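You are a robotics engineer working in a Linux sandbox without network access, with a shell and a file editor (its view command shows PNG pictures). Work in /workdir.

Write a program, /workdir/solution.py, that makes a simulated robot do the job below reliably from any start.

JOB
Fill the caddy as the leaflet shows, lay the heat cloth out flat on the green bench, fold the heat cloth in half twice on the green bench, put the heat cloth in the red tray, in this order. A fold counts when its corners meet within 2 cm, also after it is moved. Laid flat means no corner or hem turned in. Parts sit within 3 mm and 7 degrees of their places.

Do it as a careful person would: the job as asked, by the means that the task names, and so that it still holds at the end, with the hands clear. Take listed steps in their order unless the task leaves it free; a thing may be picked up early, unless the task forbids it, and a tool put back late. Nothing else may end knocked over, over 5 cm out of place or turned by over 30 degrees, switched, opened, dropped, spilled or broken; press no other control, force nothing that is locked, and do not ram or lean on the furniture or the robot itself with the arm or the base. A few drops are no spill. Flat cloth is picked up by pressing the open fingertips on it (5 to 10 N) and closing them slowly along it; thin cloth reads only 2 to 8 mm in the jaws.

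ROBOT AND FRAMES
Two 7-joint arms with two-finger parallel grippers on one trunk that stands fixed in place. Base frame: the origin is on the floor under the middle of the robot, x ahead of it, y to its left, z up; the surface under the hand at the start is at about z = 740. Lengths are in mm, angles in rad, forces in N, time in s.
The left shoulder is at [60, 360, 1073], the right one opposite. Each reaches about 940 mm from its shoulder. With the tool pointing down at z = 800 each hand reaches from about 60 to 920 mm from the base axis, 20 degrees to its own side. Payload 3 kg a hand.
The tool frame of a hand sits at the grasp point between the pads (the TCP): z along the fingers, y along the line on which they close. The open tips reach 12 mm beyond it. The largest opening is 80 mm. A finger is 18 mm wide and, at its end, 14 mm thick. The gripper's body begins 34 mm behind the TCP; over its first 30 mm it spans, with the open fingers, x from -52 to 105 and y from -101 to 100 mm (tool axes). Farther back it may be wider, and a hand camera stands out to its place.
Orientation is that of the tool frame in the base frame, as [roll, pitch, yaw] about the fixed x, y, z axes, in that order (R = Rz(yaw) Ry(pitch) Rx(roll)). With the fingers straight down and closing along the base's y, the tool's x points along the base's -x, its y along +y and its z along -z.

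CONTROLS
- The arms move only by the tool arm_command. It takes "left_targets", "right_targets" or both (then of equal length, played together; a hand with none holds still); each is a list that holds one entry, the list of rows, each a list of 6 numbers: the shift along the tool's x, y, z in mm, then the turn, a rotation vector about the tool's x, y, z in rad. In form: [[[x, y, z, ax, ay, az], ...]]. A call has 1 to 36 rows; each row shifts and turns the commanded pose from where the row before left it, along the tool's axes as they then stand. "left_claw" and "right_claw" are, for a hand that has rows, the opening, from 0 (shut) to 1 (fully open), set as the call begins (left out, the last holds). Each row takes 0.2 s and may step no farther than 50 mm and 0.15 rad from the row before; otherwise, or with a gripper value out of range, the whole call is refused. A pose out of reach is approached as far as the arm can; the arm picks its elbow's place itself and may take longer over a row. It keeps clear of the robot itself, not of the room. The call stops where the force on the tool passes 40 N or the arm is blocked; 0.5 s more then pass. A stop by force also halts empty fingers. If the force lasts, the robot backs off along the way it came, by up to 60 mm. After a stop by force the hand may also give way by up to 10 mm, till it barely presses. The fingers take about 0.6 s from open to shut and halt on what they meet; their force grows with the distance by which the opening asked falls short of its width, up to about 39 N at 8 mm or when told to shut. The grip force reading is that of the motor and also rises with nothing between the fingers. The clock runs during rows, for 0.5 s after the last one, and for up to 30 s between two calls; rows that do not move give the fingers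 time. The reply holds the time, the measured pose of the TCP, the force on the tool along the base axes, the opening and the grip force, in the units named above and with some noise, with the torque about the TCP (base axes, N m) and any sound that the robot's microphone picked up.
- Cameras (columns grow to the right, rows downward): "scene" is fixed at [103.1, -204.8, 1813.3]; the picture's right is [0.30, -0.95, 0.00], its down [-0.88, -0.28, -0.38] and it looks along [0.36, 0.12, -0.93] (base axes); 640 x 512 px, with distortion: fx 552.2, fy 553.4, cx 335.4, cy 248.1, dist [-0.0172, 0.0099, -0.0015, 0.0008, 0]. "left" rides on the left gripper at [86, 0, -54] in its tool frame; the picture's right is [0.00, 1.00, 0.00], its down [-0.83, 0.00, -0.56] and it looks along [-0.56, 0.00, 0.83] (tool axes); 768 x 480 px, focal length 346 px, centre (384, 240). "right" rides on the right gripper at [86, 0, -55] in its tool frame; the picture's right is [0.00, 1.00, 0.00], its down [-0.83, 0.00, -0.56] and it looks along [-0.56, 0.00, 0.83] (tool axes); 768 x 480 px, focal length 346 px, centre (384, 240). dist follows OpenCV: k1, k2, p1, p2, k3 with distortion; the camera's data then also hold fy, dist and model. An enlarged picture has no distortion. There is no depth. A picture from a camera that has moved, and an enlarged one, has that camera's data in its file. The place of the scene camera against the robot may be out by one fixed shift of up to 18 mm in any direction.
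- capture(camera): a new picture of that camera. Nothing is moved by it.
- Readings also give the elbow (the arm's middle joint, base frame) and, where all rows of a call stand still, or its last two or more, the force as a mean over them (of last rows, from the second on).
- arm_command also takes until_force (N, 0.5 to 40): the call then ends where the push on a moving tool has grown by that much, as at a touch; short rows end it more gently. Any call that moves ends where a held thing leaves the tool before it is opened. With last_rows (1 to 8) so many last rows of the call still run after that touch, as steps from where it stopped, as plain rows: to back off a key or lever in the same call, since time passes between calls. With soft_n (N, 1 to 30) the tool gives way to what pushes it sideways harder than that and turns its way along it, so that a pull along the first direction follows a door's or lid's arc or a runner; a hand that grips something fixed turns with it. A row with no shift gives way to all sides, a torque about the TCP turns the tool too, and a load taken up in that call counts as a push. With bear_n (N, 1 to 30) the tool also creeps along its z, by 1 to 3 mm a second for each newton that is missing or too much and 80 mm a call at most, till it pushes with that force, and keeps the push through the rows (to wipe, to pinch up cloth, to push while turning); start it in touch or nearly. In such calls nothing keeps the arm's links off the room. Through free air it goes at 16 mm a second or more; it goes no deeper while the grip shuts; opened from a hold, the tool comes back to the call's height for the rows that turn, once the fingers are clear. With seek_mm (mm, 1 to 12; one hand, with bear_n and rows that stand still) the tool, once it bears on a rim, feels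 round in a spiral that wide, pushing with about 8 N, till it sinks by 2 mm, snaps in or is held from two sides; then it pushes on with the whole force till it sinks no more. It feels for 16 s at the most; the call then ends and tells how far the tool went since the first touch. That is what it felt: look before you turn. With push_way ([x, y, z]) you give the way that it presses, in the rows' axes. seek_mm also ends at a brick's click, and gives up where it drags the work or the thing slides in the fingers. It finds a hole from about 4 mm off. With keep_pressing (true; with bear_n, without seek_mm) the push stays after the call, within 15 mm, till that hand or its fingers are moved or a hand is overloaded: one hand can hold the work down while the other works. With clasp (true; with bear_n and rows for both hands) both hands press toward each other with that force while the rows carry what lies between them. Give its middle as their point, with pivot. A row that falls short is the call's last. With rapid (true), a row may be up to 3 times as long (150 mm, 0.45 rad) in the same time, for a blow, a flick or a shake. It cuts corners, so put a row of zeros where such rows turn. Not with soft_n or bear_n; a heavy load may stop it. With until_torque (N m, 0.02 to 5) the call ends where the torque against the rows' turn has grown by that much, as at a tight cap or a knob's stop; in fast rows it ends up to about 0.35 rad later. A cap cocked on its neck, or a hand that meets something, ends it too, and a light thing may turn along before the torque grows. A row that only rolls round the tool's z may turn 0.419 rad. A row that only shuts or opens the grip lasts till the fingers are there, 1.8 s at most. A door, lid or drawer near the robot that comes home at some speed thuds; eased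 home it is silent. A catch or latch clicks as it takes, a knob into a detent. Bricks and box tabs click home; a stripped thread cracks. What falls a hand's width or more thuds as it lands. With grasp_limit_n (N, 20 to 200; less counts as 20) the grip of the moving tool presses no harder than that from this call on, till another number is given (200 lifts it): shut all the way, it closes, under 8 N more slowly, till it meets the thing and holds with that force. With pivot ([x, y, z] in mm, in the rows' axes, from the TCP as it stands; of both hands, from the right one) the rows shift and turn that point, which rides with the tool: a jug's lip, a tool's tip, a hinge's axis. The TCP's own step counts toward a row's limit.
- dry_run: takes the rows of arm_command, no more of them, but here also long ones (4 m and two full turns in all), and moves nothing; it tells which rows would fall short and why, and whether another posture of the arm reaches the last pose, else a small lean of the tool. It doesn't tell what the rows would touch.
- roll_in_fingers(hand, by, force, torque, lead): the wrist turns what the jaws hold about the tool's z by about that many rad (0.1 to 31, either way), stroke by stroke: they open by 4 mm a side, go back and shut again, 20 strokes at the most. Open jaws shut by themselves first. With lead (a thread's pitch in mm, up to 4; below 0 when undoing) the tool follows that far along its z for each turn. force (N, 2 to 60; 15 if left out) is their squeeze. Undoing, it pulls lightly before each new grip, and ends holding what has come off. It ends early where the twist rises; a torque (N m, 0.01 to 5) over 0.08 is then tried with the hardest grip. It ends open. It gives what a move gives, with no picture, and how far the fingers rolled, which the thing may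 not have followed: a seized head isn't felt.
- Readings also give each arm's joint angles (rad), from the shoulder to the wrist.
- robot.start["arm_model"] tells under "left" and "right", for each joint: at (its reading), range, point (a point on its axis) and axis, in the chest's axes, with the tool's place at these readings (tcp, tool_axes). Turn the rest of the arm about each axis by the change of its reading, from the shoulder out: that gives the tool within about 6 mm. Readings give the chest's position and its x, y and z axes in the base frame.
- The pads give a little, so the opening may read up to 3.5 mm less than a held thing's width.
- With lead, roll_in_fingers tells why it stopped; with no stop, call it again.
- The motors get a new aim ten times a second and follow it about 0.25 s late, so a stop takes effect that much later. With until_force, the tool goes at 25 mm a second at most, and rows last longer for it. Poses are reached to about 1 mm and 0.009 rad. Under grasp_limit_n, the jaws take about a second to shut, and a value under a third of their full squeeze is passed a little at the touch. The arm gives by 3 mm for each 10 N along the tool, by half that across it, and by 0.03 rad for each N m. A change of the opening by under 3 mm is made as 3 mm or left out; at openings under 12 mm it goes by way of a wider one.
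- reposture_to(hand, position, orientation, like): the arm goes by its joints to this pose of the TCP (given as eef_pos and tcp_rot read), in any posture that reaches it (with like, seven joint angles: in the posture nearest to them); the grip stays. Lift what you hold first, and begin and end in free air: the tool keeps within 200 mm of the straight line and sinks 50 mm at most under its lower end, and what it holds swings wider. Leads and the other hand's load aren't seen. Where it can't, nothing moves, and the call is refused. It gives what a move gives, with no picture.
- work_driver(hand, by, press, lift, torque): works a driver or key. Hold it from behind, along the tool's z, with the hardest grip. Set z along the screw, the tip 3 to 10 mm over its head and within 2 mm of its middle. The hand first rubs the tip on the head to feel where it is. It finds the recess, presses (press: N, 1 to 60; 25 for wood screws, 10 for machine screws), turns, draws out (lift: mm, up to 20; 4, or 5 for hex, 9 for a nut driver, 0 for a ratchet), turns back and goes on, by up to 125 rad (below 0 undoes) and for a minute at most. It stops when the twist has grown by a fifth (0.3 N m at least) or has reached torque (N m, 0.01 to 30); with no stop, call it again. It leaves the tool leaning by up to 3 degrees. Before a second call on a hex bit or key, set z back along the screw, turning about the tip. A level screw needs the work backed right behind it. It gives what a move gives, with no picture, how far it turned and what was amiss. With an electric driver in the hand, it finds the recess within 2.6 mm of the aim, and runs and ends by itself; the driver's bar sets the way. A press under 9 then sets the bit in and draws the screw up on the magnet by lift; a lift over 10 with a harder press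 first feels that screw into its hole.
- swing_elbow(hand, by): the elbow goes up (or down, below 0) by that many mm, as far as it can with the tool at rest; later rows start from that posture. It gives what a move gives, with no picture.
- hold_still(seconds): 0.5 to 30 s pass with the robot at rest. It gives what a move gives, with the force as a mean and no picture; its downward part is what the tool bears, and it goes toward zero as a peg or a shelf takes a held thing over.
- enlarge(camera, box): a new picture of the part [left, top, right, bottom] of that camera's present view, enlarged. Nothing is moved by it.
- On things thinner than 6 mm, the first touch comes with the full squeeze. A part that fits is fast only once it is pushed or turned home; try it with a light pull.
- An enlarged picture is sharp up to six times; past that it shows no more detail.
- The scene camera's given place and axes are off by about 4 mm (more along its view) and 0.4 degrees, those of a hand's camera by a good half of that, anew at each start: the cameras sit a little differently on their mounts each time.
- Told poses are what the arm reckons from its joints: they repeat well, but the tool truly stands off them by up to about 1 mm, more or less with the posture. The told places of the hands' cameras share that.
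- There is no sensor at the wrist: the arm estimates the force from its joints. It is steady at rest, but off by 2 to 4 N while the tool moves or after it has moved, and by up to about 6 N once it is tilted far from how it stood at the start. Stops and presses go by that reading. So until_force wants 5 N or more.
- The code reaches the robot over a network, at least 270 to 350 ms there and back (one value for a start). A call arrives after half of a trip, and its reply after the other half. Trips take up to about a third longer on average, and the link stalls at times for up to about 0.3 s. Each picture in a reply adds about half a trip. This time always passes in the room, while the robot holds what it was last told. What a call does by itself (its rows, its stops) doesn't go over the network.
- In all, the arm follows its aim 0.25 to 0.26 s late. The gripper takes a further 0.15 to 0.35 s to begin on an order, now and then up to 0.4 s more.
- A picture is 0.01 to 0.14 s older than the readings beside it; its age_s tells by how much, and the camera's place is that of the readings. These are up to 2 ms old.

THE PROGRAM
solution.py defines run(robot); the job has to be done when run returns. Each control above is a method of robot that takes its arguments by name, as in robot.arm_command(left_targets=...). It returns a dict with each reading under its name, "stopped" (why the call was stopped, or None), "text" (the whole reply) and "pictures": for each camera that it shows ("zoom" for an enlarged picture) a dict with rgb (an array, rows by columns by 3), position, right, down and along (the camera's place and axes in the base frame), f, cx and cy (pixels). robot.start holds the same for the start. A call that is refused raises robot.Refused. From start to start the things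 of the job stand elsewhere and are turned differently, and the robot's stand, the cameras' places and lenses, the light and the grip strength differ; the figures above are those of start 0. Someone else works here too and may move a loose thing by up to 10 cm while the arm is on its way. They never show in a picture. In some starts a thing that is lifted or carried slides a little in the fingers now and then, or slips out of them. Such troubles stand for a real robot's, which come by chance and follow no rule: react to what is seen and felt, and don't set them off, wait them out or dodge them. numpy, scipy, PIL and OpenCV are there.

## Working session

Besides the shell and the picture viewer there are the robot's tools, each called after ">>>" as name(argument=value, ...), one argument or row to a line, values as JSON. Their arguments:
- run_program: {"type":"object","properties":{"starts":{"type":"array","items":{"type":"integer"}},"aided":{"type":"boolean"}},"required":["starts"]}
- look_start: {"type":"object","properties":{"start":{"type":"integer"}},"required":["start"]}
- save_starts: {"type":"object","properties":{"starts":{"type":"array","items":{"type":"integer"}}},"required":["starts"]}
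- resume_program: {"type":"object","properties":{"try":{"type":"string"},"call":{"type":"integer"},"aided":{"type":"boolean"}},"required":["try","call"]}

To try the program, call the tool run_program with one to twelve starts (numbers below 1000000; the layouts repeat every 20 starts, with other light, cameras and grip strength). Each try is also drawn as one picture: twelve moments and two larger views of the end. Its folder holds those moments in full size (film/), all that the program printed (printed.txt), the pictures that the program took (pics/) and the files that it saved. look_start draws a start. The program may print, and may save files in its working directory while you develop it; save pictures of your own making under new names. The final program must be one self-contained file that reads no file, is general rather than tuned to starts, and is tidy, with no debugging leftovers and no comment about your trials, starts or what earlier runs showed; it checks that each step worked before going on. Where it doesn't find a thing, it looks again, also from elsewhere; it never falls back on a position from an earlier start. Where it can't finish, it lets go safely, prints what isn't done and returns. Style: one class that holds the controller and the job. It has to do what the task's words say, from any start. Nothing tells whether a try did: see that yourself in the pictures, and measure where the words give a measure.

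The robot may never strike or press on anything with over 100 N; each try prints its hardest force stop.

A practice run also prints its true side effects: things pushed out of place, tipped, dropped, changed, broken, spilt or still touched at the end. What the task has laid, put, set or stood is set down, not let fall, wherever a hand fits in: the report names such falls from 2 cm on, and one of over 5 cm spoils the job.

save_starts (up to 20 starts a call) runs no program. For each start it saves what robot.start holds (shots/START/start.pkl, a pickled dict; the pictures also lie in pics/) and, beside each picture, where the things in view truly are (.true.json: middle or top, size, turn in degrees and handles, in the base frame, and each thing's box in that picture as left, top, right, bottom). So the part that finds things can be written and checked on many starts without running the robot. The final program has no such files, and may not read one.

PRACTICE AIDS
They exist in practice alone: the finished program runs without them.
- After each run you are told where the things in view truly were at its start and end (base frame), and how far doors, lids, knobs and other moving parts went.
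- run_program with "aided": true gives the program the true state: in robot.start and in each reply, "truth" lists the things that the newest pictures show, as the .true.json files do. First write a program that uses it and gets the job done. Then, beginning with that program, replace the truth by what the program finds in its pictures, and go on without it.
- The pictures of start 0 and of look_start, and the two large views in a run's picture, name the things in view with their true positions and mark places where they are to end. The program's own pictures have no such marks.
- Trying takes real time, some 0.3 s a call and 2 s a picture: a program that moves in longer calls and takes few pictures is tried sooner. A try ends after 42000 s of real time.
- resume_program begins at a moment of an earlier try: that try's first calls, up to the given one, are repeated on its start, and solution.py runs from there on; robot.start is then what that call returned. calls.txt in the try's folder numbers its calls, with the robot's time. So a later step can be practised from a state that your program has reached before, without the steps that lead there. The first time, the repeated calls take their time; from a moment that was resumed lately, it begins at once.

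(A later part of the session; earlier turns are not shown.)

```bash
cd /workdir && cat dev/hooks.py; cat dev/run_all.py; cat build.sh; cat src/final/run.py; ls runs/133_start250; wc -l runs/133_start25[046]/log.txt
```

```text
# ---- dev hooks (not in the final file)
import os, pickle, time, traceback
np.set_printoptions(precision=2, suppress=True, linewidth=200)
def _note(self, *a):
    with open('log.txt', 'a') as f: f.write(f"[{self.readings['t']:.0f}] " + ' '.join(str(np.round(x, 2) if isinstance(x, (float, np.floating)) else x) for x in a).replace('array', '').replace('np.float64', '') + '\n')
Job.note = _note
def _trace(name, show=lambda s, r, a: ''):
    f = getattr(Job, name)
    def g(self, *a, **k):
        r = f(self, *a, **k); t = show(self, r, a)
        if t is not None: self.note(name, t)
        return r
    setattr(Job, name, g)
def _odd(s, r, a):
    extra = [l for l in s.readings['text'].split('\n') if not l.startswith(('t:', 'left_', 'right_', 'stops so far', 'chest', 'left joints', 'right joints'))]
    if r is False and 'as much as was asked' not in str(extra): return (extra, [(h, s.pose(h).round(), np.atleast_2d(a[0][h])[-1].round()) for h in a[0]])
_trace('move', _odd)
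_trace('can_follow', lambda s, r, a: None if r else 'no')
_trace('reset_posture')
_look = Job.look
def _keep(self, hand, *a, **k):
    v = _look(self, hand, *a, **k); self.nv = getattr(self, 'nv', 0) + 1
    os.makedirs('views', exist_ok=True)
    pickle.dump(dict(png=cv2.imencode('.png', v.rgb.astype(np.uint8))[1], hand=hand, told=v.told, focal=v.focal, centre=v.centre, cast=v.cast, err=self.cameras[hand].error,
                     pose=self.pose(hand), poses={h: self.pose(h) for h in SHOULDERS}, width=self.width(hand), t=self.readings['t'], truth=getattr(self.robot, 'last_truth', None),
                     known={k: getattr(self, k, None) for k in ('caddy', 'leaflet', 'bench', 'tray')}), open(f'views/{self.nv:03d}.pkl', 'wb'))
    return v
Job.look = _keep
class Spy:
    def __init__(s, robot): s.r = robot; s.last_truth = None; s.Refused = robot.Refused; s.start = robot.start
    def __getattr__(s, n):
        f = getattr(s.r, n)
        def g(**k):
            r = f(**k)
            if n in ('capture', 'enlarge') and r.get('truth') is not None: s.last_truth = r['truth']
            return r
        return g
def ortho(cloth):
    pts = at(cloth.cells, BENCH + np.where(cloth.mask, cv2.GaussianBlur(cloth.heights, (0, 0), 2), 1.5))
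    v = cloth.views[-1]; im = sample(v, v.rgb, pts); free = sample(v, v.free, pts) > 0.99
    for v in cloth.views[:-1]:
        im[~free] = sample(v, v.rgb, pts)[~free]; free |= sample(v, v.free, pts) > 0.99
    im = im * 170 / np.percentile(im[cloth.mask].max(-1), 80)
    return np.ascontiguousarray(np.clip(im, 0, 255).astype(np.uint8)[::-1, ::-1])
def _show(self, cloth, plan, tag=''):
    os.makedirs('steps', exist_ok=True); self.ns = getattr(self, 'ns', 0) + 1
    im = ortho(cloth); n = im.shape[0]
    px = lambda p: tuple(int(round(n - 1 - a)) for a in ((np.asarray(p)[:2] - cloth.cells[0, 0]) / 1.25)[::-1])
    truth = [t for t in (getattr(self.robot, 'last_truth', None) or []) if 'own_corners' in t]
    pickle.dump(dict(cloth={k: v for k, v in vars(cloth).items() if k not in ('views', 'cells')}, origin=cloth.cells[0, 0], shape=cloth.cells.shape, im=cv2.imencode('.jpg', im, [1, 95])[1], truth=truth and truth[0],
                     plan=plan, view=self.nv, t=self.readings['t'], known={k: getattr(self, k, None) for k in ('caddy', 'leaflet', 'bench', 'tray', 'square')}), open(f'steps/{self.ns:02d}.pkl', 'wb'))
    for t in truth:
        for i, c in enumerate(t['own_corners']): cv2.circle(im, px(c), 3, (0, 255, 255), -1); cv2.putText(im, str(i), px(np.array(c[:2]) + (4, -4)), 0, 0.6, (0, 255, 255), 2)
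    for hand, p in (plan.pinches.items() if plan else []):
        d = across(heading(p.along)) * p.opening / 2
        cv2.line(im, px(p.place - d), px(p.place + d), (255, 0, 255) if hand == 'left' else (255, 255, 0), 2)
    if hasattr(plan, 'track'):
        cv2.arrowedLine(im, px(plan.track[0]), px(plan.track[-1]), (255, 0, 255) if plan.hand == 'left' else (255, 255, 0), 2)
        for h, p in plan.pinches.items(): cv2.circle(im, px(p.place), 6, (255, 0, 255) if h == 'left' else (255, 255, 0), 1)
    cv2.putText(im, f"{self.ns} t{self.readings['t']:.0f} {cloth.share:.2f} {tag}", (4, 20), 0, 0.7, (255, 255, 255), 2)
    cv2.imwrite(f'steps/{self.ns:02d}.png', im[..., ::-1])
    self.note('STEP', self.ns, truth and np.round(truth[0]['own_corners']).tolist(), plan and {h: (p.round(), round(plan.pinches[h].opening)) for h, p in plan.poses.items()})
Job.show = _show
def save_state(job): pickle.dump({k: v for k, v in vars(job).items() if k not in ('robot', 'readings')}, open('state.pkl', 'wb'))
def restore(robot, src):
    job = Job(Spy(robot)); n = os.getcwd().split('start')[-1]
    vars(job).update(pickle.load(open(f'/workdir/runs/{src}_start{n}/state.pkl', 'rb'))); job.nv = job.ns = 0; job.parking['right'][1] = max(job.tray[1] - 60, -480)
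    return job
def guarded(job, f):
    try: f(job)
    except Unfinished as e: job.note('UNFINISHED', e)
    except Exception: job.note(traceback.format_exc()); print('CRASH')
    job.note('end')
def corners_now(job):
    job.robot.capture(camera='left')
    t = [t for t in job.robot.last_truth if 'own_corners' in t]
    return np.array(t[0]['own_corners']) if t else None
_trace('grip', lambda s, r, a: (s.readings['stopped'], [(h, s.pose(h)[:3], s.force(h), s.width(h)) for h in a[0]]) if s.readings['stopped'] else None)
def _truth(self):
    t = [t for t in (self.robot.capture(camera='scene').get('truth') or []) if 'own_corners' in t] if self.robot.start.get('truth') else []
    if not t: return None
    c = np.array(t[0]['own_corners']); d = sorted(round(float(norm(a - b))) for a, b in combinations(c, 2))
    if d[-1] < 120 or d[1] < 60: return (c - c[0] * (1, 1, 0) - (0, 0, 741)).astype(int).tolist() if d[-1] < 120 else '', d[-1:] if d[-1] < 120 else d[:2]
    return c.astype(int).tolist(), d
Job.truth = _truth
def _c4(self):
    t = [t for t in (self.robot.capture(camera='scene').get('truth') or []) if 'own_corners' in t] if self.robot.start.get('truth') else []
    return np.array(t[0]['own_corners']) if t else None
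def _mark(self, name, direction, plan=None):
    X = _c4(self); self.qplan = plan
    if X is not None: setattr(self, name, set(np.argsort(X[:, :2] @ heading(direction))[2:].tolist())); return getattr(self, name)
Job.mark = _mark
def _stack(self, paths, n):
    plan = getattr(self, 'qplan', None)
    if plan is None or n not in (3, 18, 26, 31): return
    X = _c4(self)
    if X is None: return
    I, B, A = self.inner, self.lower, {0, 1, 2, 3}
    try: order = [list(s)[0] for s in ((A - I) & B, I & B, I - B, A - I - B)]
    except IndexError: order = [0, 1, 2, 3]
    h, = paths; X = X[order]; d = max(norm(a - b) for a, b in combinations(X, 2)); z = X[:, 2] - 741; tip = X[:, 0] - self.pose(h)[0]; X = X - X[1]
    a, tw = plan.place[2] * (n > 18), plan.twist
    if n == 3: X[:, 0] = X[:, 2]
    self.note('stack', {3: 'hang', 18: 'drawn', 26: 'arc', 31: 'bent'}[n], (-X[:, :2] @ heading(a + tw)).round().astype(int), (-X[:, :2] @ heading(a - tw)).round().astype(int), z.astype(int), round(d), self.width(h), tip.round() if n == 3 else '')
Job.stack = _stack
def _elbow(s, r, a):
    low = [(h, np.round(s.readings[h + '_elbow']), s.pose(h).round()) for h in a[0] if s.readings.get(h + '_elbow', [0, 0, 1e4])[2] < 1150]
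    if low and s.readings['t'] > getattr(s, 'te', 0): s.te = s.readings['t'] + 30; return 'ELBOW', low
_trace('move', _elbow)
def _report(self, cloth, length, crease):
    corners, tips, _ = find_corners(cloth); sides = np.sort(side_lengths(corners)); loose = (corners - cloth.centre) @ heading(crease) < -55
    self.note('FOLDED', length, is_folded(cloth, length, crease, 5*(length>200)), sides.round(), norm(tips - corners)[loose].round(), self.truth()); self.show(cloth, None, f'{sides.round()}')
Job.report = _report
LIMIT = 1500
_see = Job.see_cloth
def _limited(self, place):
    if self.readings['t'] > LIMIT + getattr(self, 'grace', 0): raise Unfinished('dev time limit')
    return _see(self, place)
Job.see_cloth = _limited
_fs = Job.fold_and_stow
def _graced(self, cloth):
    self.grace = 500; r = _fs(self, cloth); self.grace = 0; return r
Job.fold_and_stow = _graced
def body(job):
    try:
        job.fill_caddy(); save_state(job); job.note('CADDY DONE')
        job.tidy_cloth(); job.note('ALL DONE')
    finally: job.clear_hands()
def run(robot): guarded(Job(Spy(robot)), body)
#!/bin/bash
# build.sh [dev-run-file]
cd /workdir
if [ -n "$1" ]; then cat src/*.py dev/hooks.py dev/$1.py > solution.py
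else cat src/*.py src/final/run.py | grep -vE '^\s*(self\.(note|show|stack|report)\(|save_state\(|cloth\.views = )' | sed 's/for attempt in range/for _ in range/' > solution.py; fi
python -m py_compile solution.py && wc -l solution.py

    def work(self):
        """Do the steps of the job in their order. If one fails, say what is left undone."""
        steps = {'fill the caddy': self.fill_caddy, 'lay out, fold and put away the cloth': self.tidy_cloth}
        try:
            for name, step in list(steps.items()):
                step()
                del steps[name]
        except (Unfinished, self.robot.Refused) as trouble:
            print(f'Not done: {"; ".join(steps)} ({trouble}).')
        finally:
            try:
                self.clear_hands()
            except (Unfinished, self.robot.Refused) as trouble:
                print(f'Not done: clear the hands ({trouble}).')


def run(robot):
    Job(robot).work()
calls.txt
film
film.png
log.txt
pics
printed.txt
solution.py
views
  351 runs/133_start250/log.txt
   83 runs/133_start254/log.txt
   74 runs/133_start256/log.txt
  508 total
```

```bash
cd /workdir && cut -c1-260 runs/133_start250/log.txt | head -60
```

```text
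[61] fit red [567.58 347.87   0.  ] 0.86
[69] caddy [-0.03 -0.12 -0.05] 0.99
[76] depth 747.8 [-0.1  0.1 -0.4] 21.9
[83] fit black [508.7  237.69   0.  ] 0.8
[91] caddy [ 0.18 -0.1  -0.01] 0.96
[97] depth 773.3 [-1.2  0.7  0.2] 21.6
[117] depth 747.4 [ 0.   1.5 -0.2] 21.6
[124] fit blue [516.65 184.63  -0.  ] 0.98
[133] caddy [ 1.39 -1.44 -0.18] 0.89
[140] depth 748.0 [-0.5  0.2  3.2] 21.9
[147] fit green [565.26 404.62  -0.  ] 0.95
[155] caddy [ 0.13 -0.09  0.01] 0.87
[162] depth 747.91 [-1.7 -0.2  0.3] 21.6
[173] fit candle [291.15 385.12   0.  ] 0.92
[181] caddy [-0.61 -0.08  0.05] 0.82
[187] depth 795.3 [-0.9 -0.1  2.8] 17.7
[197] grip ('stopped in row 3 (left hand): it sank and bears again, or is held from two sides; the commanded pose is now the measured one', [('left', ([496.5, 336.1, 832. ]), ([-1.5,  1. ,  1.6]), 17.7)])
[198] depth 774.0 [-1.3  1.   1.3] 17.7
[206] grip ('stopped in row 3 (left hand): it sank and bears again, or is held from two sides; the commanded pose is now the measured one', [('left', ([495.7, 331.8, 806. ]), ([-1.4,  1.6,  2.6]), 17.7)])
[208] depth 748.0 [-0.7  1.4  0.6] 17.7
[216] fit candle [367.04 432.91  -0.  ] 0.9
[224] caddy [-0.43  0.44 -0.05] 0.65
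[231] depth 748.1 [-0.7  2.   0.9] 17.4
[240] fit block [413.11 203.41  34.1 ] 0.95
[249] caddy [0.49 0.12 0.  ] 0.67
[255] depth 761.9 [-1.8  1.1  1.4] 25.5
[264] fit glue [268.73 274.87  -0.  ] 0.6
[273] caddy [ 0.16 -4.43 -0.86] 0.59
[280] depth 748.0 [-1.8  2.6  1.6] 27.0
[325] fit black [251.21  75.89   0.  ] 0.58
[362] move (['left hand out of reach, approached as far as the arm can: row 12 (row 12: the arm would meet the other arm; short by 35.0 mm and 0.087 rad)'], [('left', ([ 316., -178., 1042.,  -58.,   30.,   -0.]), ([ 227., -245., 1007.,  -75.,   34.,    0.]))])
[363] move (['left hand out of reach, approached as far as the arm can: row 1 (row 1: the arm would meet the other arm; short by 23.0 mm and 0.0 rad)'], [('left', ([ 316., -178., 1043.,  -58.,   30.,   -0.]), ([ 316., -178., 1090.,  -58.,   30.,   -0.]))])
[366] reset_posture 
[370] move (['left hand out of reach, approached as far as the arm can: row 15 (row 15: the arm would meet the other arm; short by 44.0 mm and 0.087 rad)'], [('left', ([ 257., -161., 1020.,  -65.,   30.,    0.]), ([ 227., -245., 1007.,  -75.,   34.,    0.]))])
[372] reset_posture 
[374] move (['left hand out of reach, approached as far as the arm can: row 1 (row 1: the arm would meet the other arm; short by 25.0 mm and 0.0 rad)'], [('left', ([ 257., -160., 1031.,  -64.,   30.,    0.]), ([ 257., -160., 1090.,  -64.,   30.,    0.]))])
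[377] reset_posture 
[382] lying black [ 211.18 -223.65   89.94] 0.4
[386] move (['right hand out of reach, approached as far as the arm can: row 4 (row 4: the arm would meet the other arm; short by 15.0 mm and 0.052 rad)'], [('right', ([ 408., -432., 1086.,   17.,    0.,    0.]), ([ 400., -444., 1080.,   20.,    0.,    0.]))])
[389] reset_posture 
[390] move (['right hand out of reach, approached as far as the arm can: row 4 (row 4: the arm would meet the other arm; short by 17.0 mm and 0.052 rad)'], [('right', ([ 409., -431., 1085.,   17.,   -0.,    0.]), ([ 400., -444., 1080.,   20.,    0.,    0.]))])
[392] move (['left hand out of reach, approached as far as the arm can: row 1 (row 1: the arm would meet the other arm; short by 41.0 mm and 0.0 rad)'], [('left', ([ 224., -243., 1008.,  -75.,   34.,   -0.]), ([ 224., -243., 1090.,  -75.,   34.,   -0.]))])
[396] reset_posture 
[398] reset_posture 
[405] move (['left hand out of reach, approached as far as the arm can: row 14 (row 14: the arm would meet the other arm; short by 4.0 mm and 0.017 rad)'], [('left', ([ 261., -160., 1022.,  -64.,   30.,    0.]), ([ 227., -245., 1007.,  -75.,   34.,    0.]))])
[407] move (['left hand out of reach, approached as far as the arm can: row 1 (row 1: the arm would meet the other arm; short by 30.0 mm and 0.0 rad)'], [('left', ([ 260., -160., 1026.,  -64.,   30.,    0.]), ([ 261., -160., 1090.,  -64.,   30.,    0.]))])
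[409] reset_posture 
[414] move (['left hand out of reach, approached as far as the arm can: row 14 (row 14: the arm would meet the other arm; short by 6.0 mm and 0.017 rad)'], [('left', ([ 263., -159., 1024.,  -64.,   29.,    0.]), ([ 227., -245., 1007.,  -75.,   34.,    0.]))])
[416] reset_posture 
[418] move (['left hand out of reach, approached as far as the arm can: row 1 (row 1: the arm would meet the other arm; short by 30.0 mm and 0.0 rad)'], [('left', ([ 262., -160., 1026.,  -64.,   29.,    0.]), ([ 263., -159., 1090.,  -64.,   29.,    0.]))])
[421] reset_posture 
[425] lying black [ 183.07 -232.8   220.91] 0.33
[430] move (['right hand out of reach, approached as far as the arm can: row 4 (row 4: the arm would meet the other arm; short by 23.0 mm and 0.07 rad)'], [('right', ([ 412., -426., 1089.,   16.,   -0.,    0.]), ([ 400., -444., 1080.,   20.,    0.,    0.]))])
[432] reset_posture 
[434] move (['right hand out of reach, approached as far as the arm can: row 4 (row 4: the arm would meet the other arm; short by 23.0 mm and 0.07 rad)'], [('right', ([ 412., -427., 1088.,   16.,   -0.,    0.]), ([ 400., -444., 1080.,   20.,    0.,    0.]))])
[435] move (['left hand out of reach, approached as far as the arm can: row 1 (row 1: the arm would meet the other arm; short by 41.0 mm and 0.0 rad)'], [('left', ([ 228., -246., 1008.,  -75.,   34.,   -0.]), ([ 227., -243., 1090.,  -75.,   34.,   -0.]))])
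[438] reset_posture 
[441] reset_posture 
[447] move (['left hand out of reach, approached as far as the arm can: row 14 (row 14: the arm would meet the other arm; short by 4.0 mm and 0.017 rad)'], [('left', ([ 261., -161., 1021.,  -64.,   30.,    0.]), ([ 227., -245., 1007.,  -75.,   34.,    0.]))])
[448] move (['left hand out of reach, approached as far as the arm can: row 1 (row 1: the arm would meet the other arm; short by 34.0 mm and 0.0 rad)'], [('left', ([ 262., -161., 1021.,  -64.,   30.,    0.]), ([ 261., -161., 1090.,  -64.,   30.,    0.]))])
```

```bash
cd /workdir && cut -c1-220 runs/133_start254/log.txt | head -70; echo; cut -c1-220 runs/133_start256/log.txt | head -70
```

```text
[58] fit red [541.97 292.56   0.  ] 0.98
[66] caddy [-0.13 -0.19 -0.04] 0.99
[73] depth 748.21 [ 1.7 -0.5 -0.9] 21.3
[82] fit black [660.69 245.57   0.  ] 0.78
[90] caddy [-0.06 -0.02  0.04] 0.98
[97] depth 747.9 [1.  0.  0.6] 21.3
[105] fit blue [666.58 148.34  -0.  ] 0.85
[112] move (['stopped in row 5 (left hand): the held thing left the tool; the commanded pose is now the measured one'], [('left', ([ 666.,  148.,  928., -145.,    0.,   -0.]), ([ 482.,  493.,  981., -147.,    0.,   -0.])
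[152] lying blue [628.53 237.67 153.39] 0.55
[160] fit green [600.48 275.23  -0.  ] 0.96
[172] depth 739.9 [ 1.3 -1.2 -0.4] 21.9
[181] lying blue [627.63 238.06 155.07] 0.83
[181] righting namespace(pick=([617.37, 242.83, 757.  , -24.93,  15.  ,   0.  ]), foot=([617.37, 242.83, 740.  ]), upright=False, pitch=15, cost=(-10.769154933881314))
[198] depth 740.1 [ 2.   0.2 -1.6] 20.7
[206] lying blue [572.92 109.6  108.31] 0.48
[206] righting namespace(pick=([569.37, 120.35, 757.  , -71.69,  15.  ,   0.  ]), foot=([569.37, 120.35, 740.  ]), upright=False, pitch=15, cost=(-11.437876527379327))
[222] depth 739.9 [ 1.5 -0.2 -0.2] 20.7
[231] lying blue [511.12 394.14 178.35] 0.23
[235] lying blue [509.43 394.34 178.18] 0.24
[270] lying blue [573.34 109.13 108.38] 0.51
[270] righting namespace(pick=([569.77, 119.87, 757.  , -71.62,  15.  ,   0.  ]), foot=([569.77, 119.87, 740.  ]), upright=False, pitch=15, cost=(-11.436017804469671))
[284] move (['stopped in row 14 (left hand): the force on the tool passed its limit at 61 N (the readings are from after the stop); the commanded pose is now the measured one'], [('left', ([ 429.,  161.,  868., -102.,   
[285] depth 850.5 [ 2.4  1.1 -0.3] 20.7
[292] lying blue [359.78 133.73  85.51] 0.36
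[296] lying blue [512.92  13.1  172.11] 0.22
[301] lying blue [517.34  12.54 173.54] 0.22
[337] lying blue [355.86 135.38  86.04] 0.35
[341] lying blue [358.58 134.98  81.2 ] 0.36
[346] lying blue [358.44 135.21  81.1 ] 0.36
[382] move (['left hand out of reach, approached as far as the arm can: row 13 (row 13: the arm would meet the other arm; short by 29.0 mm and 0.07 rad)'], [('left', ([ 335., -210., 1015.,  -63.,   33.,    0.]), ([ 316.,
[383] move (['left hand out of reach, approached as far as the arm can: row 1 (row 1: the arm would meet the other arm; short by 35.0 mm and 0.0 rad)'], [('left', ([ 335., -210., 1017.,  -63.,   33.,    0.]), ([ 334., -2
[386] reset_posture 
[391] move (['left hand out of reach, approached as far as the arm can: row 16 (row 16: the arm would meet the other arm; short by 35.0 mm and 0.07 rad)'], [('left', ([ 324., -196., 1012.,  -63.,   32.,    0.]), ([ 316.,
[392] reset_posture 
[393] move (['left hand out of reach, approached as far as the arm can: row 1 (row 1: the arm would meet the other arm; short by 29.0 mm and 0.0 rad)'], [('left', ([ 324., -197., 1021.,  -63.,   32.,    0.]), ([ 323., -1
[396] reset_posture 
[400] move (['left hand out of reach, approached as far as the arm can: row 16 (row 16: the arm would meet the other arm; short by 31.0 mm and 0.07 rad)'], [('left', ([ 320., -201., 1014.,  -64.,   32.,   -0.]), ([ 316.,
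[403] move (['left hand out of reach, approached as far as the arm can: row 2 (row 2: the arm would meet the other arm; short by 31.0 mm and 0.052 rad)'], [('left', ([ 320., -200., 1014.,  -64.,   32.,   -0.]), ([ 316., 
[404] move (['left hand out of reach, approached as far as the arm can: row 1 (row 1: the arm would meet the other arm; short by 37.0 mm and 0.0 rad)'], [('left', ([ 320., -200., 1015.,  -64.,   32.,   -0.]), ([ 320., -2
[407] reset_posture 
[411] move (['left hand out of reach, approached as far as the arm can: row 16 (row 16: the arm would meet the other arm; short by 32.0 mm and 0.07 rad)'], [('left', ([ 322., -199., 1010.,  -63.,   32.,   -0.]), ([ 316.,
[412] reset_posture 
[413] move (['left hand out of reach, approached as far as the arm can: row 1 (row 1: the arm would meet the other arm; short by 32.0 mm and 0.0 rad)'], [('left', ([ 323., -198., 1018.,  -63.,   32.,   -0.]), ([ 323., -1
[416] reset_posture 
[421] move (['left hand out of reach, approached as far as the arm can: row 16 (row 16: the arm would meet the other arm; short by 31.0 mm and 0.07 rad)'], [('left', ([ 325., -201., 1012.,  -63.,   32.,   -0.]), ([ 316.,
[423] move (['left hand out of reach, approached as far as the arm can: row 2 (row 2: the arm would meet the other arm; short by 31.0 mm and 0.07 rad)'], [('left', ([ 325., -201., 1012.,  -63.,   32.,   -0.]), ([ 316., -
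[424] move (['left hand out of reach, approached as far as the arm can: row 1 (row 1: the arm would meet the other arm; short by 32.0 mm and 0.0 rad)'], [('left', ([ 325., -201., 1020.,  -63.,   32.,   -0.]), ([ 325., -2
[427] reset_posture 
[431] move (['left hand out of reach, approached as far as the arm can: row 16 (row 16: the arm would meet the other arm; short by 31.0 mm and 0.07 rad)'], [('left', ([ 323., -201., 1011.,  -63.,   32.,   -0.]), ([ 316.,
[432] reset_posture 
[434] move (['left hand out of reach, approached as far as the arm can: row 1 (row 1: the arm would meet the other arm; short by 32.0 mm and 0.0 rad)'], [('left', ([ 323., -201., 1018.,  -63.,   32.,   -0.]), ([ 324., -2
[437] reset_posture 
[441] move (['left hand out of reach, approached as far as the arm can: row 16 (row 16: the arm would meet the other arm; short by 31.0 mm and 0.07 rad)'], [('left', ([ 326., -201., 1011.,  -63.,   32.,    0.]), ([ 316.,
[446] fit green [449.95 139.67  -0.  ] 0.62
[456] caddy [ 0.23 -0.05  0.15] 0.96
[462] depth 747.9 [-0.4 -1.2  0.3] 21.6
[470] fit blue [377.74 146.92  -0.  ] 0.2
[474] fit blue [374.57 154.39  -0.  ] 0.24
[511] lying blue [358.08 135.01  82.35] 0.34
[515] lying blue [353.75 147.58  80.62] 0.29
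[520] lying blue [358.73 135.    81.4 ] 0.31
[528] fit blue [380.08 151.19   0.  ] 0.34
[531] fit blue [374.67 154.48  -0.  ] 0.26
[567] lying blue [354.9  147.33  80.98] 0.29
[571] lying blue [353.72 135.54  82.78] 0.33
[575] lying blue [355.89 135.03  86.09] 0.34
[583] fit blue [373.66 151.23  -0.  ] 0.31
[586] fit blue [370.43 149.43   0.  ] 0.15
[622] lying blue [357.99 135.02  82.76] 0.34
[626] lying blue [358.82 135.06  81.32] 0.33

[57] fit red [621.79 294.11  -0.  ] 0.97
[65] caddy [-0.2   0.02 -0.03] 0.98
[72] depth 748.0 [-0.1 -1.1 -0.5] 21.8
[80] fit black [615.12 125.22  -0.  ] 0.93
[88] caddy [ 0.17  0.15 -0.02] 0.91
[94] depth 773.7 [-0.5 -2.1  0. ] 22.1
[99] grip ('stopped in row 3 (left hand): it sank and bears again, or is held from two sides; the commanded pose is now the measured one', [('left', ([545.1, 352.9, 837.8]), ([ 0.1, -1. , -1.7]), 22.1)])
[100] depth 747.7 [ 0.7 -1.1 -1.7] 22.1
[107] fit blue [616.69 201.86   0.  ] 0.68
[115] caddy [-0.6   0.05  0.2 ] 0.91
[122] depth 748.0 [ 0.2 -1.5  0.6] 21.6
[128] fit green [617.09 416.     0.  ] 0.91
[136] caddy [ 0.23 -0.24 -0.  ] 0.77
[144] depth 747.8 [ 0.2 -1.  -0.2] 21.8
[151] fit candle [355.47 261.65   0.  ] 1.0
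[159] caddy [-0.32  0.23  0.05] 0.84
[166] depth 748.1 [ 0.6 -1.3 -1. ] 17.4
[176] fit candle [411.7  466.39   0.  ] 1.0
[184] caddy [ 0.    0.99 -0.16] 0.76
[190] depth 773.0 [ 0.  -1.  -1.1] 17.4
[211] depth 747.2 [-0.4 -0.9  2. ] 17.2
[220] fit block [559.47 173.44  53.1 ] 1.0
[229] caddy [-1.16 -1.08  1.59] 0.75
[235] depth 761.1 [ 0.7 -2.8 -0.4] 25.5
[244] fit glue [445.02 544.46   0.  ] 0.65
[251] move (['heard: thud', 'stopped in row 8 (left hand): the held thing left the tool; the commanded pose is now the measured one'], [('left', ([ 446.,  540.,  946., -120.,   10.,   -0.]), ([ 500.,  265.,  947., -121.,
[282] lying glue [486.33 486.78 127.43] 0.86
[282] righting namespace(pick=([495.75, 474.47, 757.  , -52.57, -27.  ,   0.  ]), foot=([495.75, 474.47, 740.  ]), upright=False, pitch=-27, cost=(-10.004299086916904))
[302] depth 740.1 [-0.6 -2.  -1.5] 26.8
[311] lying glue [428.12 154.58 274.13] 0.37
[318] lying glue [803.44 820.02  42.04] 0.11
[322] lying glue [803.47 820.05  42.03] 0.11
[332] fit glue [477.5 500.    0. ] 0.0
[335] fit glue [477.5 500.    0. ] 0.0
[364] lying glue [428.04 154.77  93.76] 0.38
[370] lying glue [792.56 822.71  44.39] 0.11
[375] lying glue [795.14 810.05  11.26] 0.11
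[384] fit glue [426.32 172.31   0.  ] 0.31
[388] fit glue [426.88 165.44   0.  ] 0.35
[417] lying glue [428.28 154.05 274.07] 0.32
[423] move (['left hand out of reach, approached as far as the arm can: row 13 (row 13: joint 1 at its end (1 is at the shoulder); short by 31.0 mm and 0.052 rad)'], [('left', ([ 639.,  585., 1008.,   20.,   34.,   -0.])
[424] move (['left hand out of reach, approached as far as the arm can: row 1 (row 1: joint 1 at its end (1 is at the shoulder); short by 36.0 mm and 0.0 rad)'], [('left', ([ 639.,  584., 1013.,   20.,   34.,   -0.]), ([
[430] reset_posture 
[433] lying glue [795.78 812.49  16.34] 0.11
[437] lying glue [792.   823.8   41.09] 0.11
[447] fit glue [426.56 172.51   0.  ] 0.31
[451] fit glue [426.31 172.65   0.  ] 0.41
[479] lying glue [428.34 154.41  94.03] 0.31
[485] lying glue [795.49 815.16  38.74] 0.11
[489] lying glue [794.48 813.93  40.05] 0.11
[499] fit glue [426.35 172.55  -0.  ] 0.31
[502] fit glue [425.54 172.35   0.  ] 0.34
[531] lying glue [428.41 154.18 274.11] 0.29
[537] lying glue [793.19 820.58  40.77] 0.11
[542] lying glue [792.08 818.07  24.17] 0.11
[551] fit glue [431.06 172.23  -0.  ] 0.32
[555] fit glue [426.24 172.63   0.  ] 0.4
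[583] lying glue [428.11 154.38  94.  ] 0.31
[590] lying glue [795.07 823.38  41.24] 0.11
[594] lying glue [795.63 822.9   39.11] 0.11
[604] fit glue [436.04 155.21   0.  ] 0.23
[608] fit glue [427.05 154.28   0.  ] 0.37
[636] lying glue [428.15 154.74  93.83] 0.31
[643] lying glue [ 97.2  818.27  41.07] 0.11
[647] lying glue [ 96.59 824.28  53.43] 0.11
[658] fit glue [426.49 172.32  -0.  ] 0.29
[662] fit glue [425.73 172.44   0.  ] 0.33
[690] lying glue [428.36 154.03 274.07] 0.25
[697] lying glue [ 85.18 816.83  78.97] 0.11
[701] lying glue [ 92.81 814.35  55.41] 0.11
```

```bash
cd /workdir && cat src/10_vision.py
```

```text
"""Fill the stringer caddy, spread the heat cloth, fold it twice and put it in the red tray.

Lengths are in mm and angles in degrees, in the robot's base frame, unless said otherwise.
"""
import re
from contextlib import suppress
from itertools import combinations, islice, product
from types import SimpleNamespace as Record

import cv2
import numpy as np
from scipy.ndimage import binary_fill_holes, map_coordinates, minimum_filter1d
from scipy.optimize import least_squares
from scipy.spatial import KDTree
from scipy.spatial.transform import Rotation

BENCH = 740.0
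UP = np.array([0.0, 0.0, 1.0])

# The caddy in its own frame: x along the rows, y toward the row of tubes.
CADDY_HALF = (85.0, 55.0)
CADDY_TOP = BENCH + 34
HOLE_FLOOR = BENCH + 8
TUBE_HOLES = [(-63.0, 28.0), (-21.0, 28.0), (21.0, 28.0), (63.0, 28.0)]
DOTS = [(x, 7.0) for x, _ in TUBE_HOLES]
CANDLE_HOLES = [(-60.0, -28.0), (-20.0, -28.0)]
BLOCK_HOLE = (19.0, -28.0)
GLUE_HOLE = (60.0, -28.0)
HOLE_RADII = [11.9] * 4 + [9.7, 9.7, 14.0, 14.9]
TUBE_COLOURS = ('red', 'black', 'blue', 'green')

# Per kind of part: the band of heights that shows its colour, and the heights to grip it at.
TUBE = Record(radius=11.1, height=114.0, band=(101.5, 113.2), grips=(90, 100, 108), square=False)
PARTS = {
    **{colour: TUBE for colour in TUBE_COLOURS},
    'candle': Record(radius=9.0, height=85.0, band=(0.0, 74.8), grips=(58, 65, 72), square=False),
    'block': Record(radius=12.8, height=50.0, band=(0.3, 49.6), grips=(43, 46, 50), square=True),
    'glue': Record(radius=13.8, height=88.0, band=(0.0, 62.0), grips=(57, 61, 65), square=False),
}

# Ranges of log(red/green), log(blue/green) and log(green), each relative to the bench's own.
COLOURS = {
    'red': ((0.7, 9), (-0.17, 0.5), (-9, 9)),
    'black': ((0.02, 0.4), (0.05, 0.48), (-9, -0.15)),
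    'blue': ((-0.5, 0.15), (0.48, 9), (-9, 9)),
    'green': ((-9, 0.02), (-9, -0.27), (-9, 9)),
    'candle': ((0.06, 0.36), (0.01, 0.38), (-0.6, 9)),
    'block': ((0.14, 0.45), (-0.25, 0.2), (-0.85, 9)),
    'glue': ((-9, -0.05), (0.38, 9), (-9, 9)),
    'wood': ((0.35, 0.75), (-0.42, -0.07), (-0.4, 9)),
    'paper': ((0.12, 0.38), (0.0, 0.28), (-0.45, 9)),
    'cloth': ((0.14, 0.62), (-0.35, 0.3), (-9, 9)),
    'bench': ((-0.22, 0.1), (-0.15, 0.27), (-9, 9)),
}


# ---------------------------------------------------------------- geometry

def heading(angle):
    """Level unit vector(s) at the given angle from the x axis."""
    a = np.radians(angle)
    return np.stack([np.cos(a), np.sin(a)], -1)


def bearing(vector):
    return np.degrees(np.arctan2(vector[1], vector[0]))


def wrap(angle, period=360):
    return (angle + period / 2) % period - period / 2


def norm(vector):
    return np.linalg.norm(vector, axis=-1)


def unit(vector):
    return vector / np.maximum(norm(vector), 1e-9)[..., None]


def across(vector):
    """The level vector turned a quarter turn to the left."""
    return np.stack([-vector[..., 1], vector[..., 0]], -1)


def turned(points, angle):
    points = np.asarray(points, float)
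    cos, sin = heading(angle)
    return points * cos + across(points) * sin


def placed(points, pose):
    """Points of a thing's own frame in the base frame, for its pose (x, y, angle)."""
    return turned(points, pose[2]) + np.asarray(pose[:2])


def at(points, height):
    points = np.asarray(points, float)[..., :2]
    return np.concatenate([points, np.broadcast_to(height, points.shape[:-1])[..., None]], -1)


def ring(radius, count=32, square=False):
    """Points on a circle or on a square (radius: a half side or two), and their outward normals."""
    if not square:
        normals = heading(np.arange(count) * 360 / count)
        return normals * radius, normals
    normals = np.repeat(heading(np.arange(4) * 90), count // 4, 0)
    along = np.tile(np.linspace(-0.85, 0.85, count // 4), 4)[:, None]
    return (normals + across(normals) * along) * radius, normals


def box(pose, low, high):
    """The corners of a rectangle that is given in a pose's own frame."""
    return placed([low, (high[0], low[1]), high, (low[0], high[1])], pose)


def gap(corners, points):
    """How far points lie outside a convex polygon, by its sides; negative inside."""
    normals = unit(across(np.roll(corners, -1, 0) - corners))
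    normals *= np.sign(((corners - corners.mean(0)) * normals).sum(1))[:, None]
    return (points[..., :2] @ normals.T - (corners * normals).sum(1)).max(-1)


def grid(low, high, step):
    xs, ys = np.arange(low[0], high[0], step), np.arange(low[1], high[1], step)
    return np.stack(np.meshgrid(xs, ys, indexing='ij'), -1).astype(float)


# ---------------------------------------------------------------- pictures

def tints(rgb):
    """Per pixel: log(red/green), log(blue/green) and log(green)."""
    log = np.log(cv2.GaussianBlur(rgb, (0, 0), 0.8) + 6)
    return np.dstack([log[..., 0] - log[..., 1], log[..., 2] - log[..., 1], log[..., 1]])


def make_view(picture, tool, opening):
    """A picture with its camera, and a mask of the pixels that the hand's own fingers leave free."""
    rgb = picture['rgb'].astype(np.float32)
    axes = np.stack([picture['right'], picture['down'], picture['along']], 1).astype(float)
    view = Record(rgb=rgb, tints=tints(rgb), told=(np.array(picture['position'], float), axes),
                  focal=picture['f'], centre=np.array([picture['cx'], picture['cy']]) - 0.5,
                  free=np.ones(rgb.shape[:2], np.float32), cast=None, maps={})
    mount(view, np.zeros(6))
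    section = [(-3, 15), (17, 15), (17, -7), (29, -23), (29, -40), (8, -40), (-3, -7)]
    for side in (-1, 1):
        finger = [(x, side * (opening / 2 + y), z) for x in (-13, 13) for y, z in section]
        hide(view, tool[0] + tool[1].apply(finger))
    return view


def hide(view, points):
    """Leave the part of a picture that a convex thing covers out of all measuring."""
    if ((points - view.position) @ view.axes[:, 2]).min() > 5:
        cv2.fillConvexPoly(view.free, cv2.convexHull(project(view, points).astype(np.int32)), 0)


def mount(view, error):
    """Set the camera's place from the told one and its mounting error (shift in mm, turn in rad)."""
    position, axes = view.told
    view.position = position + axes @ error[:3]
    view.axes = axes @ Rotation.from_rotvec(error[3:]).as_matrix()


def project(view, points):
    local = (points - view.position) @ view.axes
    return view.centre + view.focal * local[..., :2] / np.maximum(local[..., 2:], 1.0)


def unproject(view, pixels, height):
    """Where the rays through the pixels meet the level plane at that height."""
    rays = at((pixels - view.centre) / view.focal, 1.0) @ view.axes.T
    reach = (height - view.position[2]) / np.minimum(rays[..., 2], -1e-3)
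    return view.position[:2] + rays[..., :2] * reach[..., None]


def sample(view, image, points):
    """The image's values at points of the room; zero outside the picture."""
    pixels = project(view, points).astype(np.float32).reshape(-1, 2)
    padded = np.concatenate([pixels, np.zeros((-len(pixels) % 1024, 2), np.float32)])
    values = cv2.remap(image, padded.reshape(-1, 1024, 2), None, cv2.INTER_LINEAR)
    return values.reshape(len(padded), -1)[:len(pixels)].reshape(points.shape[:-1] + image.shape[2:])


def colour_cast(views):
    """The tints of the bench, which fills most of the work area, where it mirrors the sky least."""
    area = at(grid((380, -250), (700, 500), 6), BENCH)
    seen = np.concatenate([sample(v, v.tints, area)[sample(v, v.free, area) > 0.99] for v in views])
    rough = np.median(seen[seen[:, 0] < np.percentile(seen[:, 0], 40)], 0)
    seen = seen[(np.abs(seen - rough) < (0.15, 0.3, 9)).all(1)]
    return np.median(seen[seen[:, 1] < np.percentile(seen[:, 1], 30)], 0)


def coloured(view, name):
    """Per pixel, from 0 to 1, how well it has the named colour."""
    if name not in view.maps:
        low, high = np.array(COLOURS[name]).T
        relative = view.tints - view.cast
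        inside = np.minimum(relative - low, high - relative) / (0.06, 0.06, 0.2) + 0.5
        glare = (view.rgb[..., :2].min(-1) > 249) * (name in ('block', 'candle', 'cloth', 'paper'))
        view.maps[name] = np.clip(inside.min(-1), glare, 1).astype(np.float32)
    return view.maps[name]


def blend(views, name, points):
    """The mean match with a colour at the points over the views, and how many views see them."""
    seen = [sample(v, v.free, points) for v in views]
    total = sum(sample(v, coloured(v, name), points) * s for v, s in zip(views, seen))
    return total / np.maximum(sum(seen), 0.5), sum(seen)


def grown(mask, radius):
    """A mask grown by a radius in cells, or shrunk where that is negative."""
    if radius < 0:
        return ~grown(~mask, -radius)
    return cv2.distanceTransform(np.uint8(~mask), cv2.DIST_L2, cv2.DIST_MASK_PRECISE) <= radius


def opened(mask, radius):
    return grown(grown(mask, -radius), radius)


def largest(mask):
    """The largest connected part of a mask."""
    count, labels, stats, _ = cv2.connectedComponentsWithStats(np.uint8(mask))
    return labels == 1 + stats[1:, cv2.CC_STAT_AREA].argmax() if count > 1 else mask


def match_pattern(cells, maps, pattern, angles):
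    """The pose at which a level pattern best fits maps of the cells, and that fit from 0 to 1.

    For points of its own frame, the pattern gives one set of weights, for or against, for each map.
    """
    step = cells[1, 0, 0] - cells[0, 0, 0]
    count = int(230 / step)
    patch = grid((-count, -count), (count + 1, count + 1), 1) * step
    best = (None, -1.0)
    for angle in angles:
        scores = 1
        for values, weights in zip(maps, pattern(turned(patch, -angle))):
            kernel = (weights / np.abs(weights).sum()).astype(np.float32)
            scores *= 0.5 + cv2.filter2D(np.float32(values - 0.5), -1, kernel, borderType=cv2.BORDER_CONSTANT)
        if scores.max() > best[1]:
            best = (np.append(cells.reshape(-1, 2)[scores.argmax()], angle), float(scores.max()))
    return best


def match_colour(views, name, heights, weights, cells, angles, bench):
    """The pose on the bench at which a level pattern of weights best fits a colour seen at all heights."""
    blends = [blend(views, name, at(cells, height)) for height in heights]
    colour = np.min([np.where(seen > 0.5, match, 0.5) for match, seen in blends], 0) * (gap(bench, cells) < -10)
    return match_pattern(cells, [colour], lambda points: [weights(points)], angles)[0]


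def find_edges(view, points, normals, reach, darker=False):
    """Along each level normal, the offset of the strongest edge within reach, and its strength."""
    pixel = np.median(norm(points - view.position)) / view.focal
    step = max(pixel / 2, reach / 24)
    offsets = np.arange(-int(reach / step) - 3, int(reach / step) + 4) * step
    line = points[:, None] + at(normals, 0.0)[:, None] * offsets[:, None]
    colours = cv2.GaussianBlur(sample(view, view.rgb, line), (0, 1), 1.5)
    change = (colours[:, 4:] - colours[:, :-4]) / (colours.mean((1, 2))[:, None, None] + 20)
    strength = norm(change) + (0 if darker else 2 * norm(change - change.mean(-1, keepdims=True)))
    if darker:
        strength *= change.sum(-1) < 0
    rows, peak = np.arange(len(points)), 1 + strength[:, 1:-1].argmax(1)
    before, top, after = (strength[rows, peak + i] for i in (-1, 0, 1))
    shift = np.clip((after - before) / (2 * (2 * top - before - after) + 1e-9), -1, 1)
    usable = (sample(view, view.free, line).min(1) > 0.99) & (top >= np.maximum(before, after))
    return offsets[peak + 2] + shift * step, top * usable


def fit_outline(views, outline, pose, reaches, darker=False):
    """Move a pose till outline(view, pose) lies on edges. Also gives the seen share that does."""
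    pose = np.array(pose, float)
    for reach in reaches:
        rows, offsets, weights = [], [], []
        for view in views:
            points, normals = outline(view, pose)
            offset, strength = find_edges(view, points, normals, reach, darker)
            lever = np.radians((across(points[:, :2] - pose[:2]) * normals).sum(1))
            rows.append(np.column_stack([normals, lever]))
            offsets.append(offset)
            weights.append(np.clip(strength / 0.15 - 0.3, 0, 1))
        rows, offsets, weights = map(np.concatenate, (rows, offsets, weights))
        change = np.zeros(3)
        for width in np.geomspace(reach, reach / 6, 6):
            robust = weights / (1 + ((offsets - rows @ change) / width) ** 2) ** 2
            change = np.linalg.solve((rows.T * robust) @ rows + 1e-3 * np.eye(3), (rows.T * robust) @ offsets)
        pose += change
    seen = sum(sample(view, view.free, outline(view, pose)[0]).sum() for view in views)
    on_edge = (weights > 0.3) & (np.abs(offsets - rows @ change) < reach / 2)
    return pose, float(on_edge.sum() / max(seen, len(on_edge) / 4))


# ---------------------------------------------------------------- the caddy and the parts

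def caddy_outline(_, pose):
    """The edges of the caddy's top face, with normals that point away from the bare wood."""
    rings = [ring(np.array(CADDY_HALF), 64, square=True)]
    centres = TUBE_HOLES + CANDLE_HOLES + [BLOCK_HOLE, GLUE_HOLE] + DOTS
    for centre, radius in zip(centres, HOLE_RADII + [4.5] * 4):
        points, normals = ring(radius, 24 if radius > 5 else 12, square=centre == BLOCK_HOLE)
        rings.append((points + centre, -normals))
    points, normals = (np.concatenate(each) for each in zip(*rings))
    return at(placed(points, pose), CADDY_TOP), turned(normals, pose[2])


def caddy_weights(points):
    outside = (np.abs(points) - CADDY_HALF).max(-1)
    weights = 1.0 * (outside < 0) - 1.0 * ((outside >= 0) & (outside < 12))
    for centre, radius in zip(TUBE_HOLES + CANDLE_HOLES + [BLOCK_HOLE, GLUE_HOLE], HOLE_RADII):
        weights[norm(points - centre) < radius] = -2
    return weights


def find_caddy(views, bench, low, high):
    """The caddy's pose within an area, and the share of its edges that is seen there."""
    rough = match_colour(views, 'wood', [CADDY_TOP], caddy_weights, grid(low, high, 3), range(0, 360, 6), bench)
    fits = [fit_outline(views, caddy_outline, rough + (0, 0, turn), (7, 5, 3, 2), True) for turn in (0, 180)]
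    return max(fits, key=lambda fit: fit[1])


def calibrate(views, pose):
    """The camera's mounting error and the caddy's pose from close views of the caddy, or None."""
    def misfit(values):
        points, normals = caddy_outline(None, values[6:9])
        points = points[:, :2] + values[9] * normals  # blur makes the bright wood look a little wider
        errors = [values[:6] / (1, 1, 2, 0.0017, 0.0017, 0.0017)]  # the mount is never far out
        for view, (pixels, good) in zip(views, edges):
            mount(view, values[:6])
            errors.append(((unproject(view, pixels, CADDY_TOP) - points) * normals).sum(1)[good])
        return np.concatenate(errors)

    values = np.r_[np.zeros(6), pose, 0]
    for reach, limit in ((4.0, 4.0), (2.0, 1.5), (2.0, 0.8)):
        edges = []
        for view in views:
            mount(view, values[:6])
            points, normals = caddy_outline(view, fit_outline([view], caddy_outline, pose, (8, 5, 3, 2), True)[0])
            offset, strength = find_edges(view, points, normals, reach, True)
            good = (strength > 0.1) & (np.abs(offset) < limit)
            edges.append((project(view, points + at(normals, 0.0) * offset[:, None]), good))
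        values = least_squares(misfit, values, x_scale=[1] * 3 + [0.003] * 3 + [1] * 4).x
    sound = np.mean([good for _, good in edges]) > 0.6 and np.median(np.abs(misfit(values))) < 0.3
    return (values[:6], values[6:9]) if sound else None


def dot_colours(views, pose):
    """The colour of the dot beside each tube hole."""
    points = at(placed(DOTS, pose), CADDY_TOP)
    red, blue, green = (blend(views, name, points)[0] for name in ('red', 'blue', 'green'))
    names = ['black'] * 4
    for name, match in (('red', red), ('blue', blue), ('green', green)):
        names[int(match.argmax())] = name
    return names


def part_outline(view, part, places, angle=0.0, foot=BENCH):
    """The outline of the coloured band of upright parts as a view sees it: points and normals."""
    places = np.asarray(places, float)[..., None, :]
    points, normals = (turned(each, angle) for each in ring(part.radius, 24, part.square))
    away = unit(places - view.position[:2])
    low, high = foot + np.array(part.band)
    heights = np.where((normals * (places + points - view.position[:2])).sum(-1) > 0, high, low)
    rims = at(places + points, heights)
    normals = np.broadcast_to(normals, rims.shape[:-1] + (2,))
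    if part.square or high - low < 20:
        return rims, normals
    sides = np.concatenate([across(away)] * 4 + [-across(away)] * 4, -2)
    flanks = at(places + sides * part.radius, np.tile(np.linspace(low, high, 6)[1:5], 2))
    return np.concatenate([rims, flanks], -2), np.concatenate([normals, sides], -2)


def part_scores(views, name, places, angle=0.0, foot=BENCH):
    """For each place, from about 0 to 1, how well the views agree that the part stands there."""
    total = count = 0
    for view in views:
        points, normals = part_outline(view, PARTS[name], places, angle, foot)
        margin = np.clip(2.5 * norm(points[0, 0] - view.position) / view.focal, 1.5, 3.5)
        inner, outer = (points + at(normals, 0.0) * offset for offset in (-margin, margin))
        seen = sample(view, view.free, outer) * sample(view, view.free, inner)
        step = norm((sample(view, view.tints, inner) - sample(view, view.tints, outer)) / (0.12, 0.12, 0.45))
        inside, outside = (sample(view, coloured(view, name), each) for each in (inner, outer))
        if name == 'glue':  # its nozzle and label are white
            inside = np.maximum(inside, 0.6 * sample(view, coloured(view, 'candle'), inner))
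        total = total + inside * (1 - 0.5 * outside) * np.minimum(step, 1) * seen
        count = count + seen
    support = total / np.maximum(count, min(len(views), 2) * 0.8)
    weakest = support[..., :24].reshape(-1, 4, 6).mean(-1).min(-1)
    return 0.6 * support.mean(-1) + 0.4 * weakest


def find_parts(views, name, places, count=1, apart=22, foot=BENCH):
    """The likeliest of the places for an upright part, as (pose, score), best first."""
    part = PARTS[name]
    for share, probes in ((0.1, 2), (0.35, 6)):
        rim = at(places[:, None] + ring(part.radius - 3.5, probes)[0], foot + part.band[1])
        places = places[blend(views, name, rim)[0].mean(-1) > share] if len(places) else places
    if not len(places):
        return []
    angles = np.arange(0, 90, 10) if part.square else [0]
    scores = np.array([part_scores(views, name, places, angle, foot) for angle in angles])
    if name in ('block', 'candle') and apart > part.radius:  # folds of the cloth can look like these
        around = at(places[:, None] + ring(part.radius + 14, 12)[0], foot + part.band[1])
        scores *= 1 - 0.7 * blend(views, 'cloth', around)[0].mean(-1)
    found = []
    for _ in range(count):
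        turn, index = np.unravel_index(scores.argmax(), scores.shape)
        found.append((np.append(places[index], angles[turn]), float(scores[turn, index])))
        scores[:, norm(places - places[index]) < apart] = 0
    return found


def fit_part(view, name, pose, foot=BENCH):
    """The exact pose of a part near a rough one, and from 0 to 1 how sure that is."""
    def outline(seen_from, trial):
        return part_outline(seen_from, PARTS[name], trial[:2], trial[2], foot)

    found = find_parts([view], name, grid(pose[:2] - 9, pose[:2] + 9.5, 1).reshape(-1, 2), 3, 4, foot)
    fits = [fit_outline([view], outline, rough, (3, 2, 1.2)) for rough in [pose] + [each for each, _ in found]]
    return max(((fit, 0.6 * share + 0.4 * part_scores([view], name, fit[None, :2], fit[2], foot)[0])
                for fit, share in fits), key=lambda fit: fit[1])


def top_shows(views, name, pose, foot):
    """From 0 to 1, how well the top of an upright part has its colour."""
    rim = placed(ring(PARTS[name].radius - 4, 8)[0], pose)
    return blend(views, name, at(rim, foot + PARTS[name].band[1]))[0].mean()


def find_lying(views, name, cells, allowed=True):
    """The pose of the middle of a part that lies on the bench, and how well it fits there."""
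    part = PARTS[name]
    half = np.array([part.band[1] / 2, part.radius])
    points = at(cells, BENCH + part.radius)
    colour, seen = blend(views, name, points)
    mean = sum(sample(v, v.tints - v.cast, points) * sample(v, v.free, points)[..., None] for v in views)
    levels = np.uint8(np.clip(128 + mean / np.maximum(seen, 0.5)[..., None] * (100, 100, 30), 0, 255))
    around = cv2.medianBlur(levels, 2 * int(45 / (cells[1, 0, 0] - cells[0, 0, 0])) + 1)
    stands_out = np.clip(norm(levels - np.float32(around)) / 10 - 0.6, 0, 1)

    def pattern(local):
        outside = (np.abs(local) - half).max(-1)
        band = (outside < -1) & (local[..., 0] > part.band[0] - half[0])
        return 1.0 * (outside < -1), -1.0 * ((outside > 2) & (outside < 9)), 1.0 * band

    def outline(_, pose):
        rim, normals = ring(half, 48, square=True)
        return at(placed(rim, pose), BENCH + part.radius), turned(normals, pose[2])

    pose, score = match_pattern(cells, [stands_out, stands_out, colour * allowed], pattern, range(0, 360, 6))
    return fit_outline(views, outline, pose, (4, 3, 2))[0], score


def top_forward(view, name, pose):
    """The pose of a lying part, turned so that it points from its foot to its cap, wick or nozzle."""
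    part = PARTS[name]

    def top_likeness(trial):
        patch = grid((-24, -15), (14, 15.1), 0.5) + (part.band[1] / 2, 0)
        colours = sample(view, np.log(view.rgb + 10), at(placed(patch, trial), BENCH + part.radius))
        if part is TUBE:  # the cap ends in a step of colour
            profile = colours[:, 14:47].mean(1)
            return norm(profile[20:38] - profile[14:32]).max()
        profile, side = colours[53:61].mean(0), 7 if name == 'candle' else 22
        return max(min(norm(profile[i] - profile[i - side]), norm(profile[i] - profile[i + side]))
                   for i in range(26, 35))

    return max((pose, pose + (0, 0, 180)), key=top_likeness)


def find_leaflet(views, bench):
    """The middle of the leaflet's front foot, with the direction in which it leans back."""
    def weights(points):
        depth, side = points[..., 0], np.abs(points[..., 1])
        foot, before = (depth > 0) & (depth < 12), (depth < 0) & (depth > -14)
        return 1.0 * (foot & (side < 205)) - (before & (side < 225)) - 2 * (foot & (side > 215))
    cells = grid((450, -450), (1000, 800), 4)
    return match_colour(views, 'paper', [BENCH + 3], weights, cells, range(-40, 41, 2), bench)


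def find_tray(views, bench):
    def weights(points):
        outside = np.abs(points).max(-1) - 115
        return 1.0 * ((outside < 0) & (outside > -30)) - ((outside >= 0) & (outside < 20))
    cells = grid((200, -750), (900, 100), 3)
    return match_colour(views, 'red', [BENCH + 2, BENCH + 30], weights, cells, range(-44, 46, 2), bench)


def find_bench(views):
    """The corners of the part of the green bench that the views show."""
    cells = grid((150, -800), (1150, 800), 5)
    green = opened(blend(views, 'bench', at(cells, BENCH))[0] > 0.6, 4)
    top = cells[green & largest(grown(green, 6))].astype(np.float32)
    return cv2.boxPoints(cv2.minAreaRect(top)).astype(float)


def heap(views, cells):
    """The cells that the cloth covers: its colour, over more room than any part takes."""
    step = cells[1, 0, 0] - cells[0, 0, 0]
    return grown(opened(blend(views, 'cloth', at(cells, BENCH + 10))[0] > 0.5, 24 / step), 12 / step)
```

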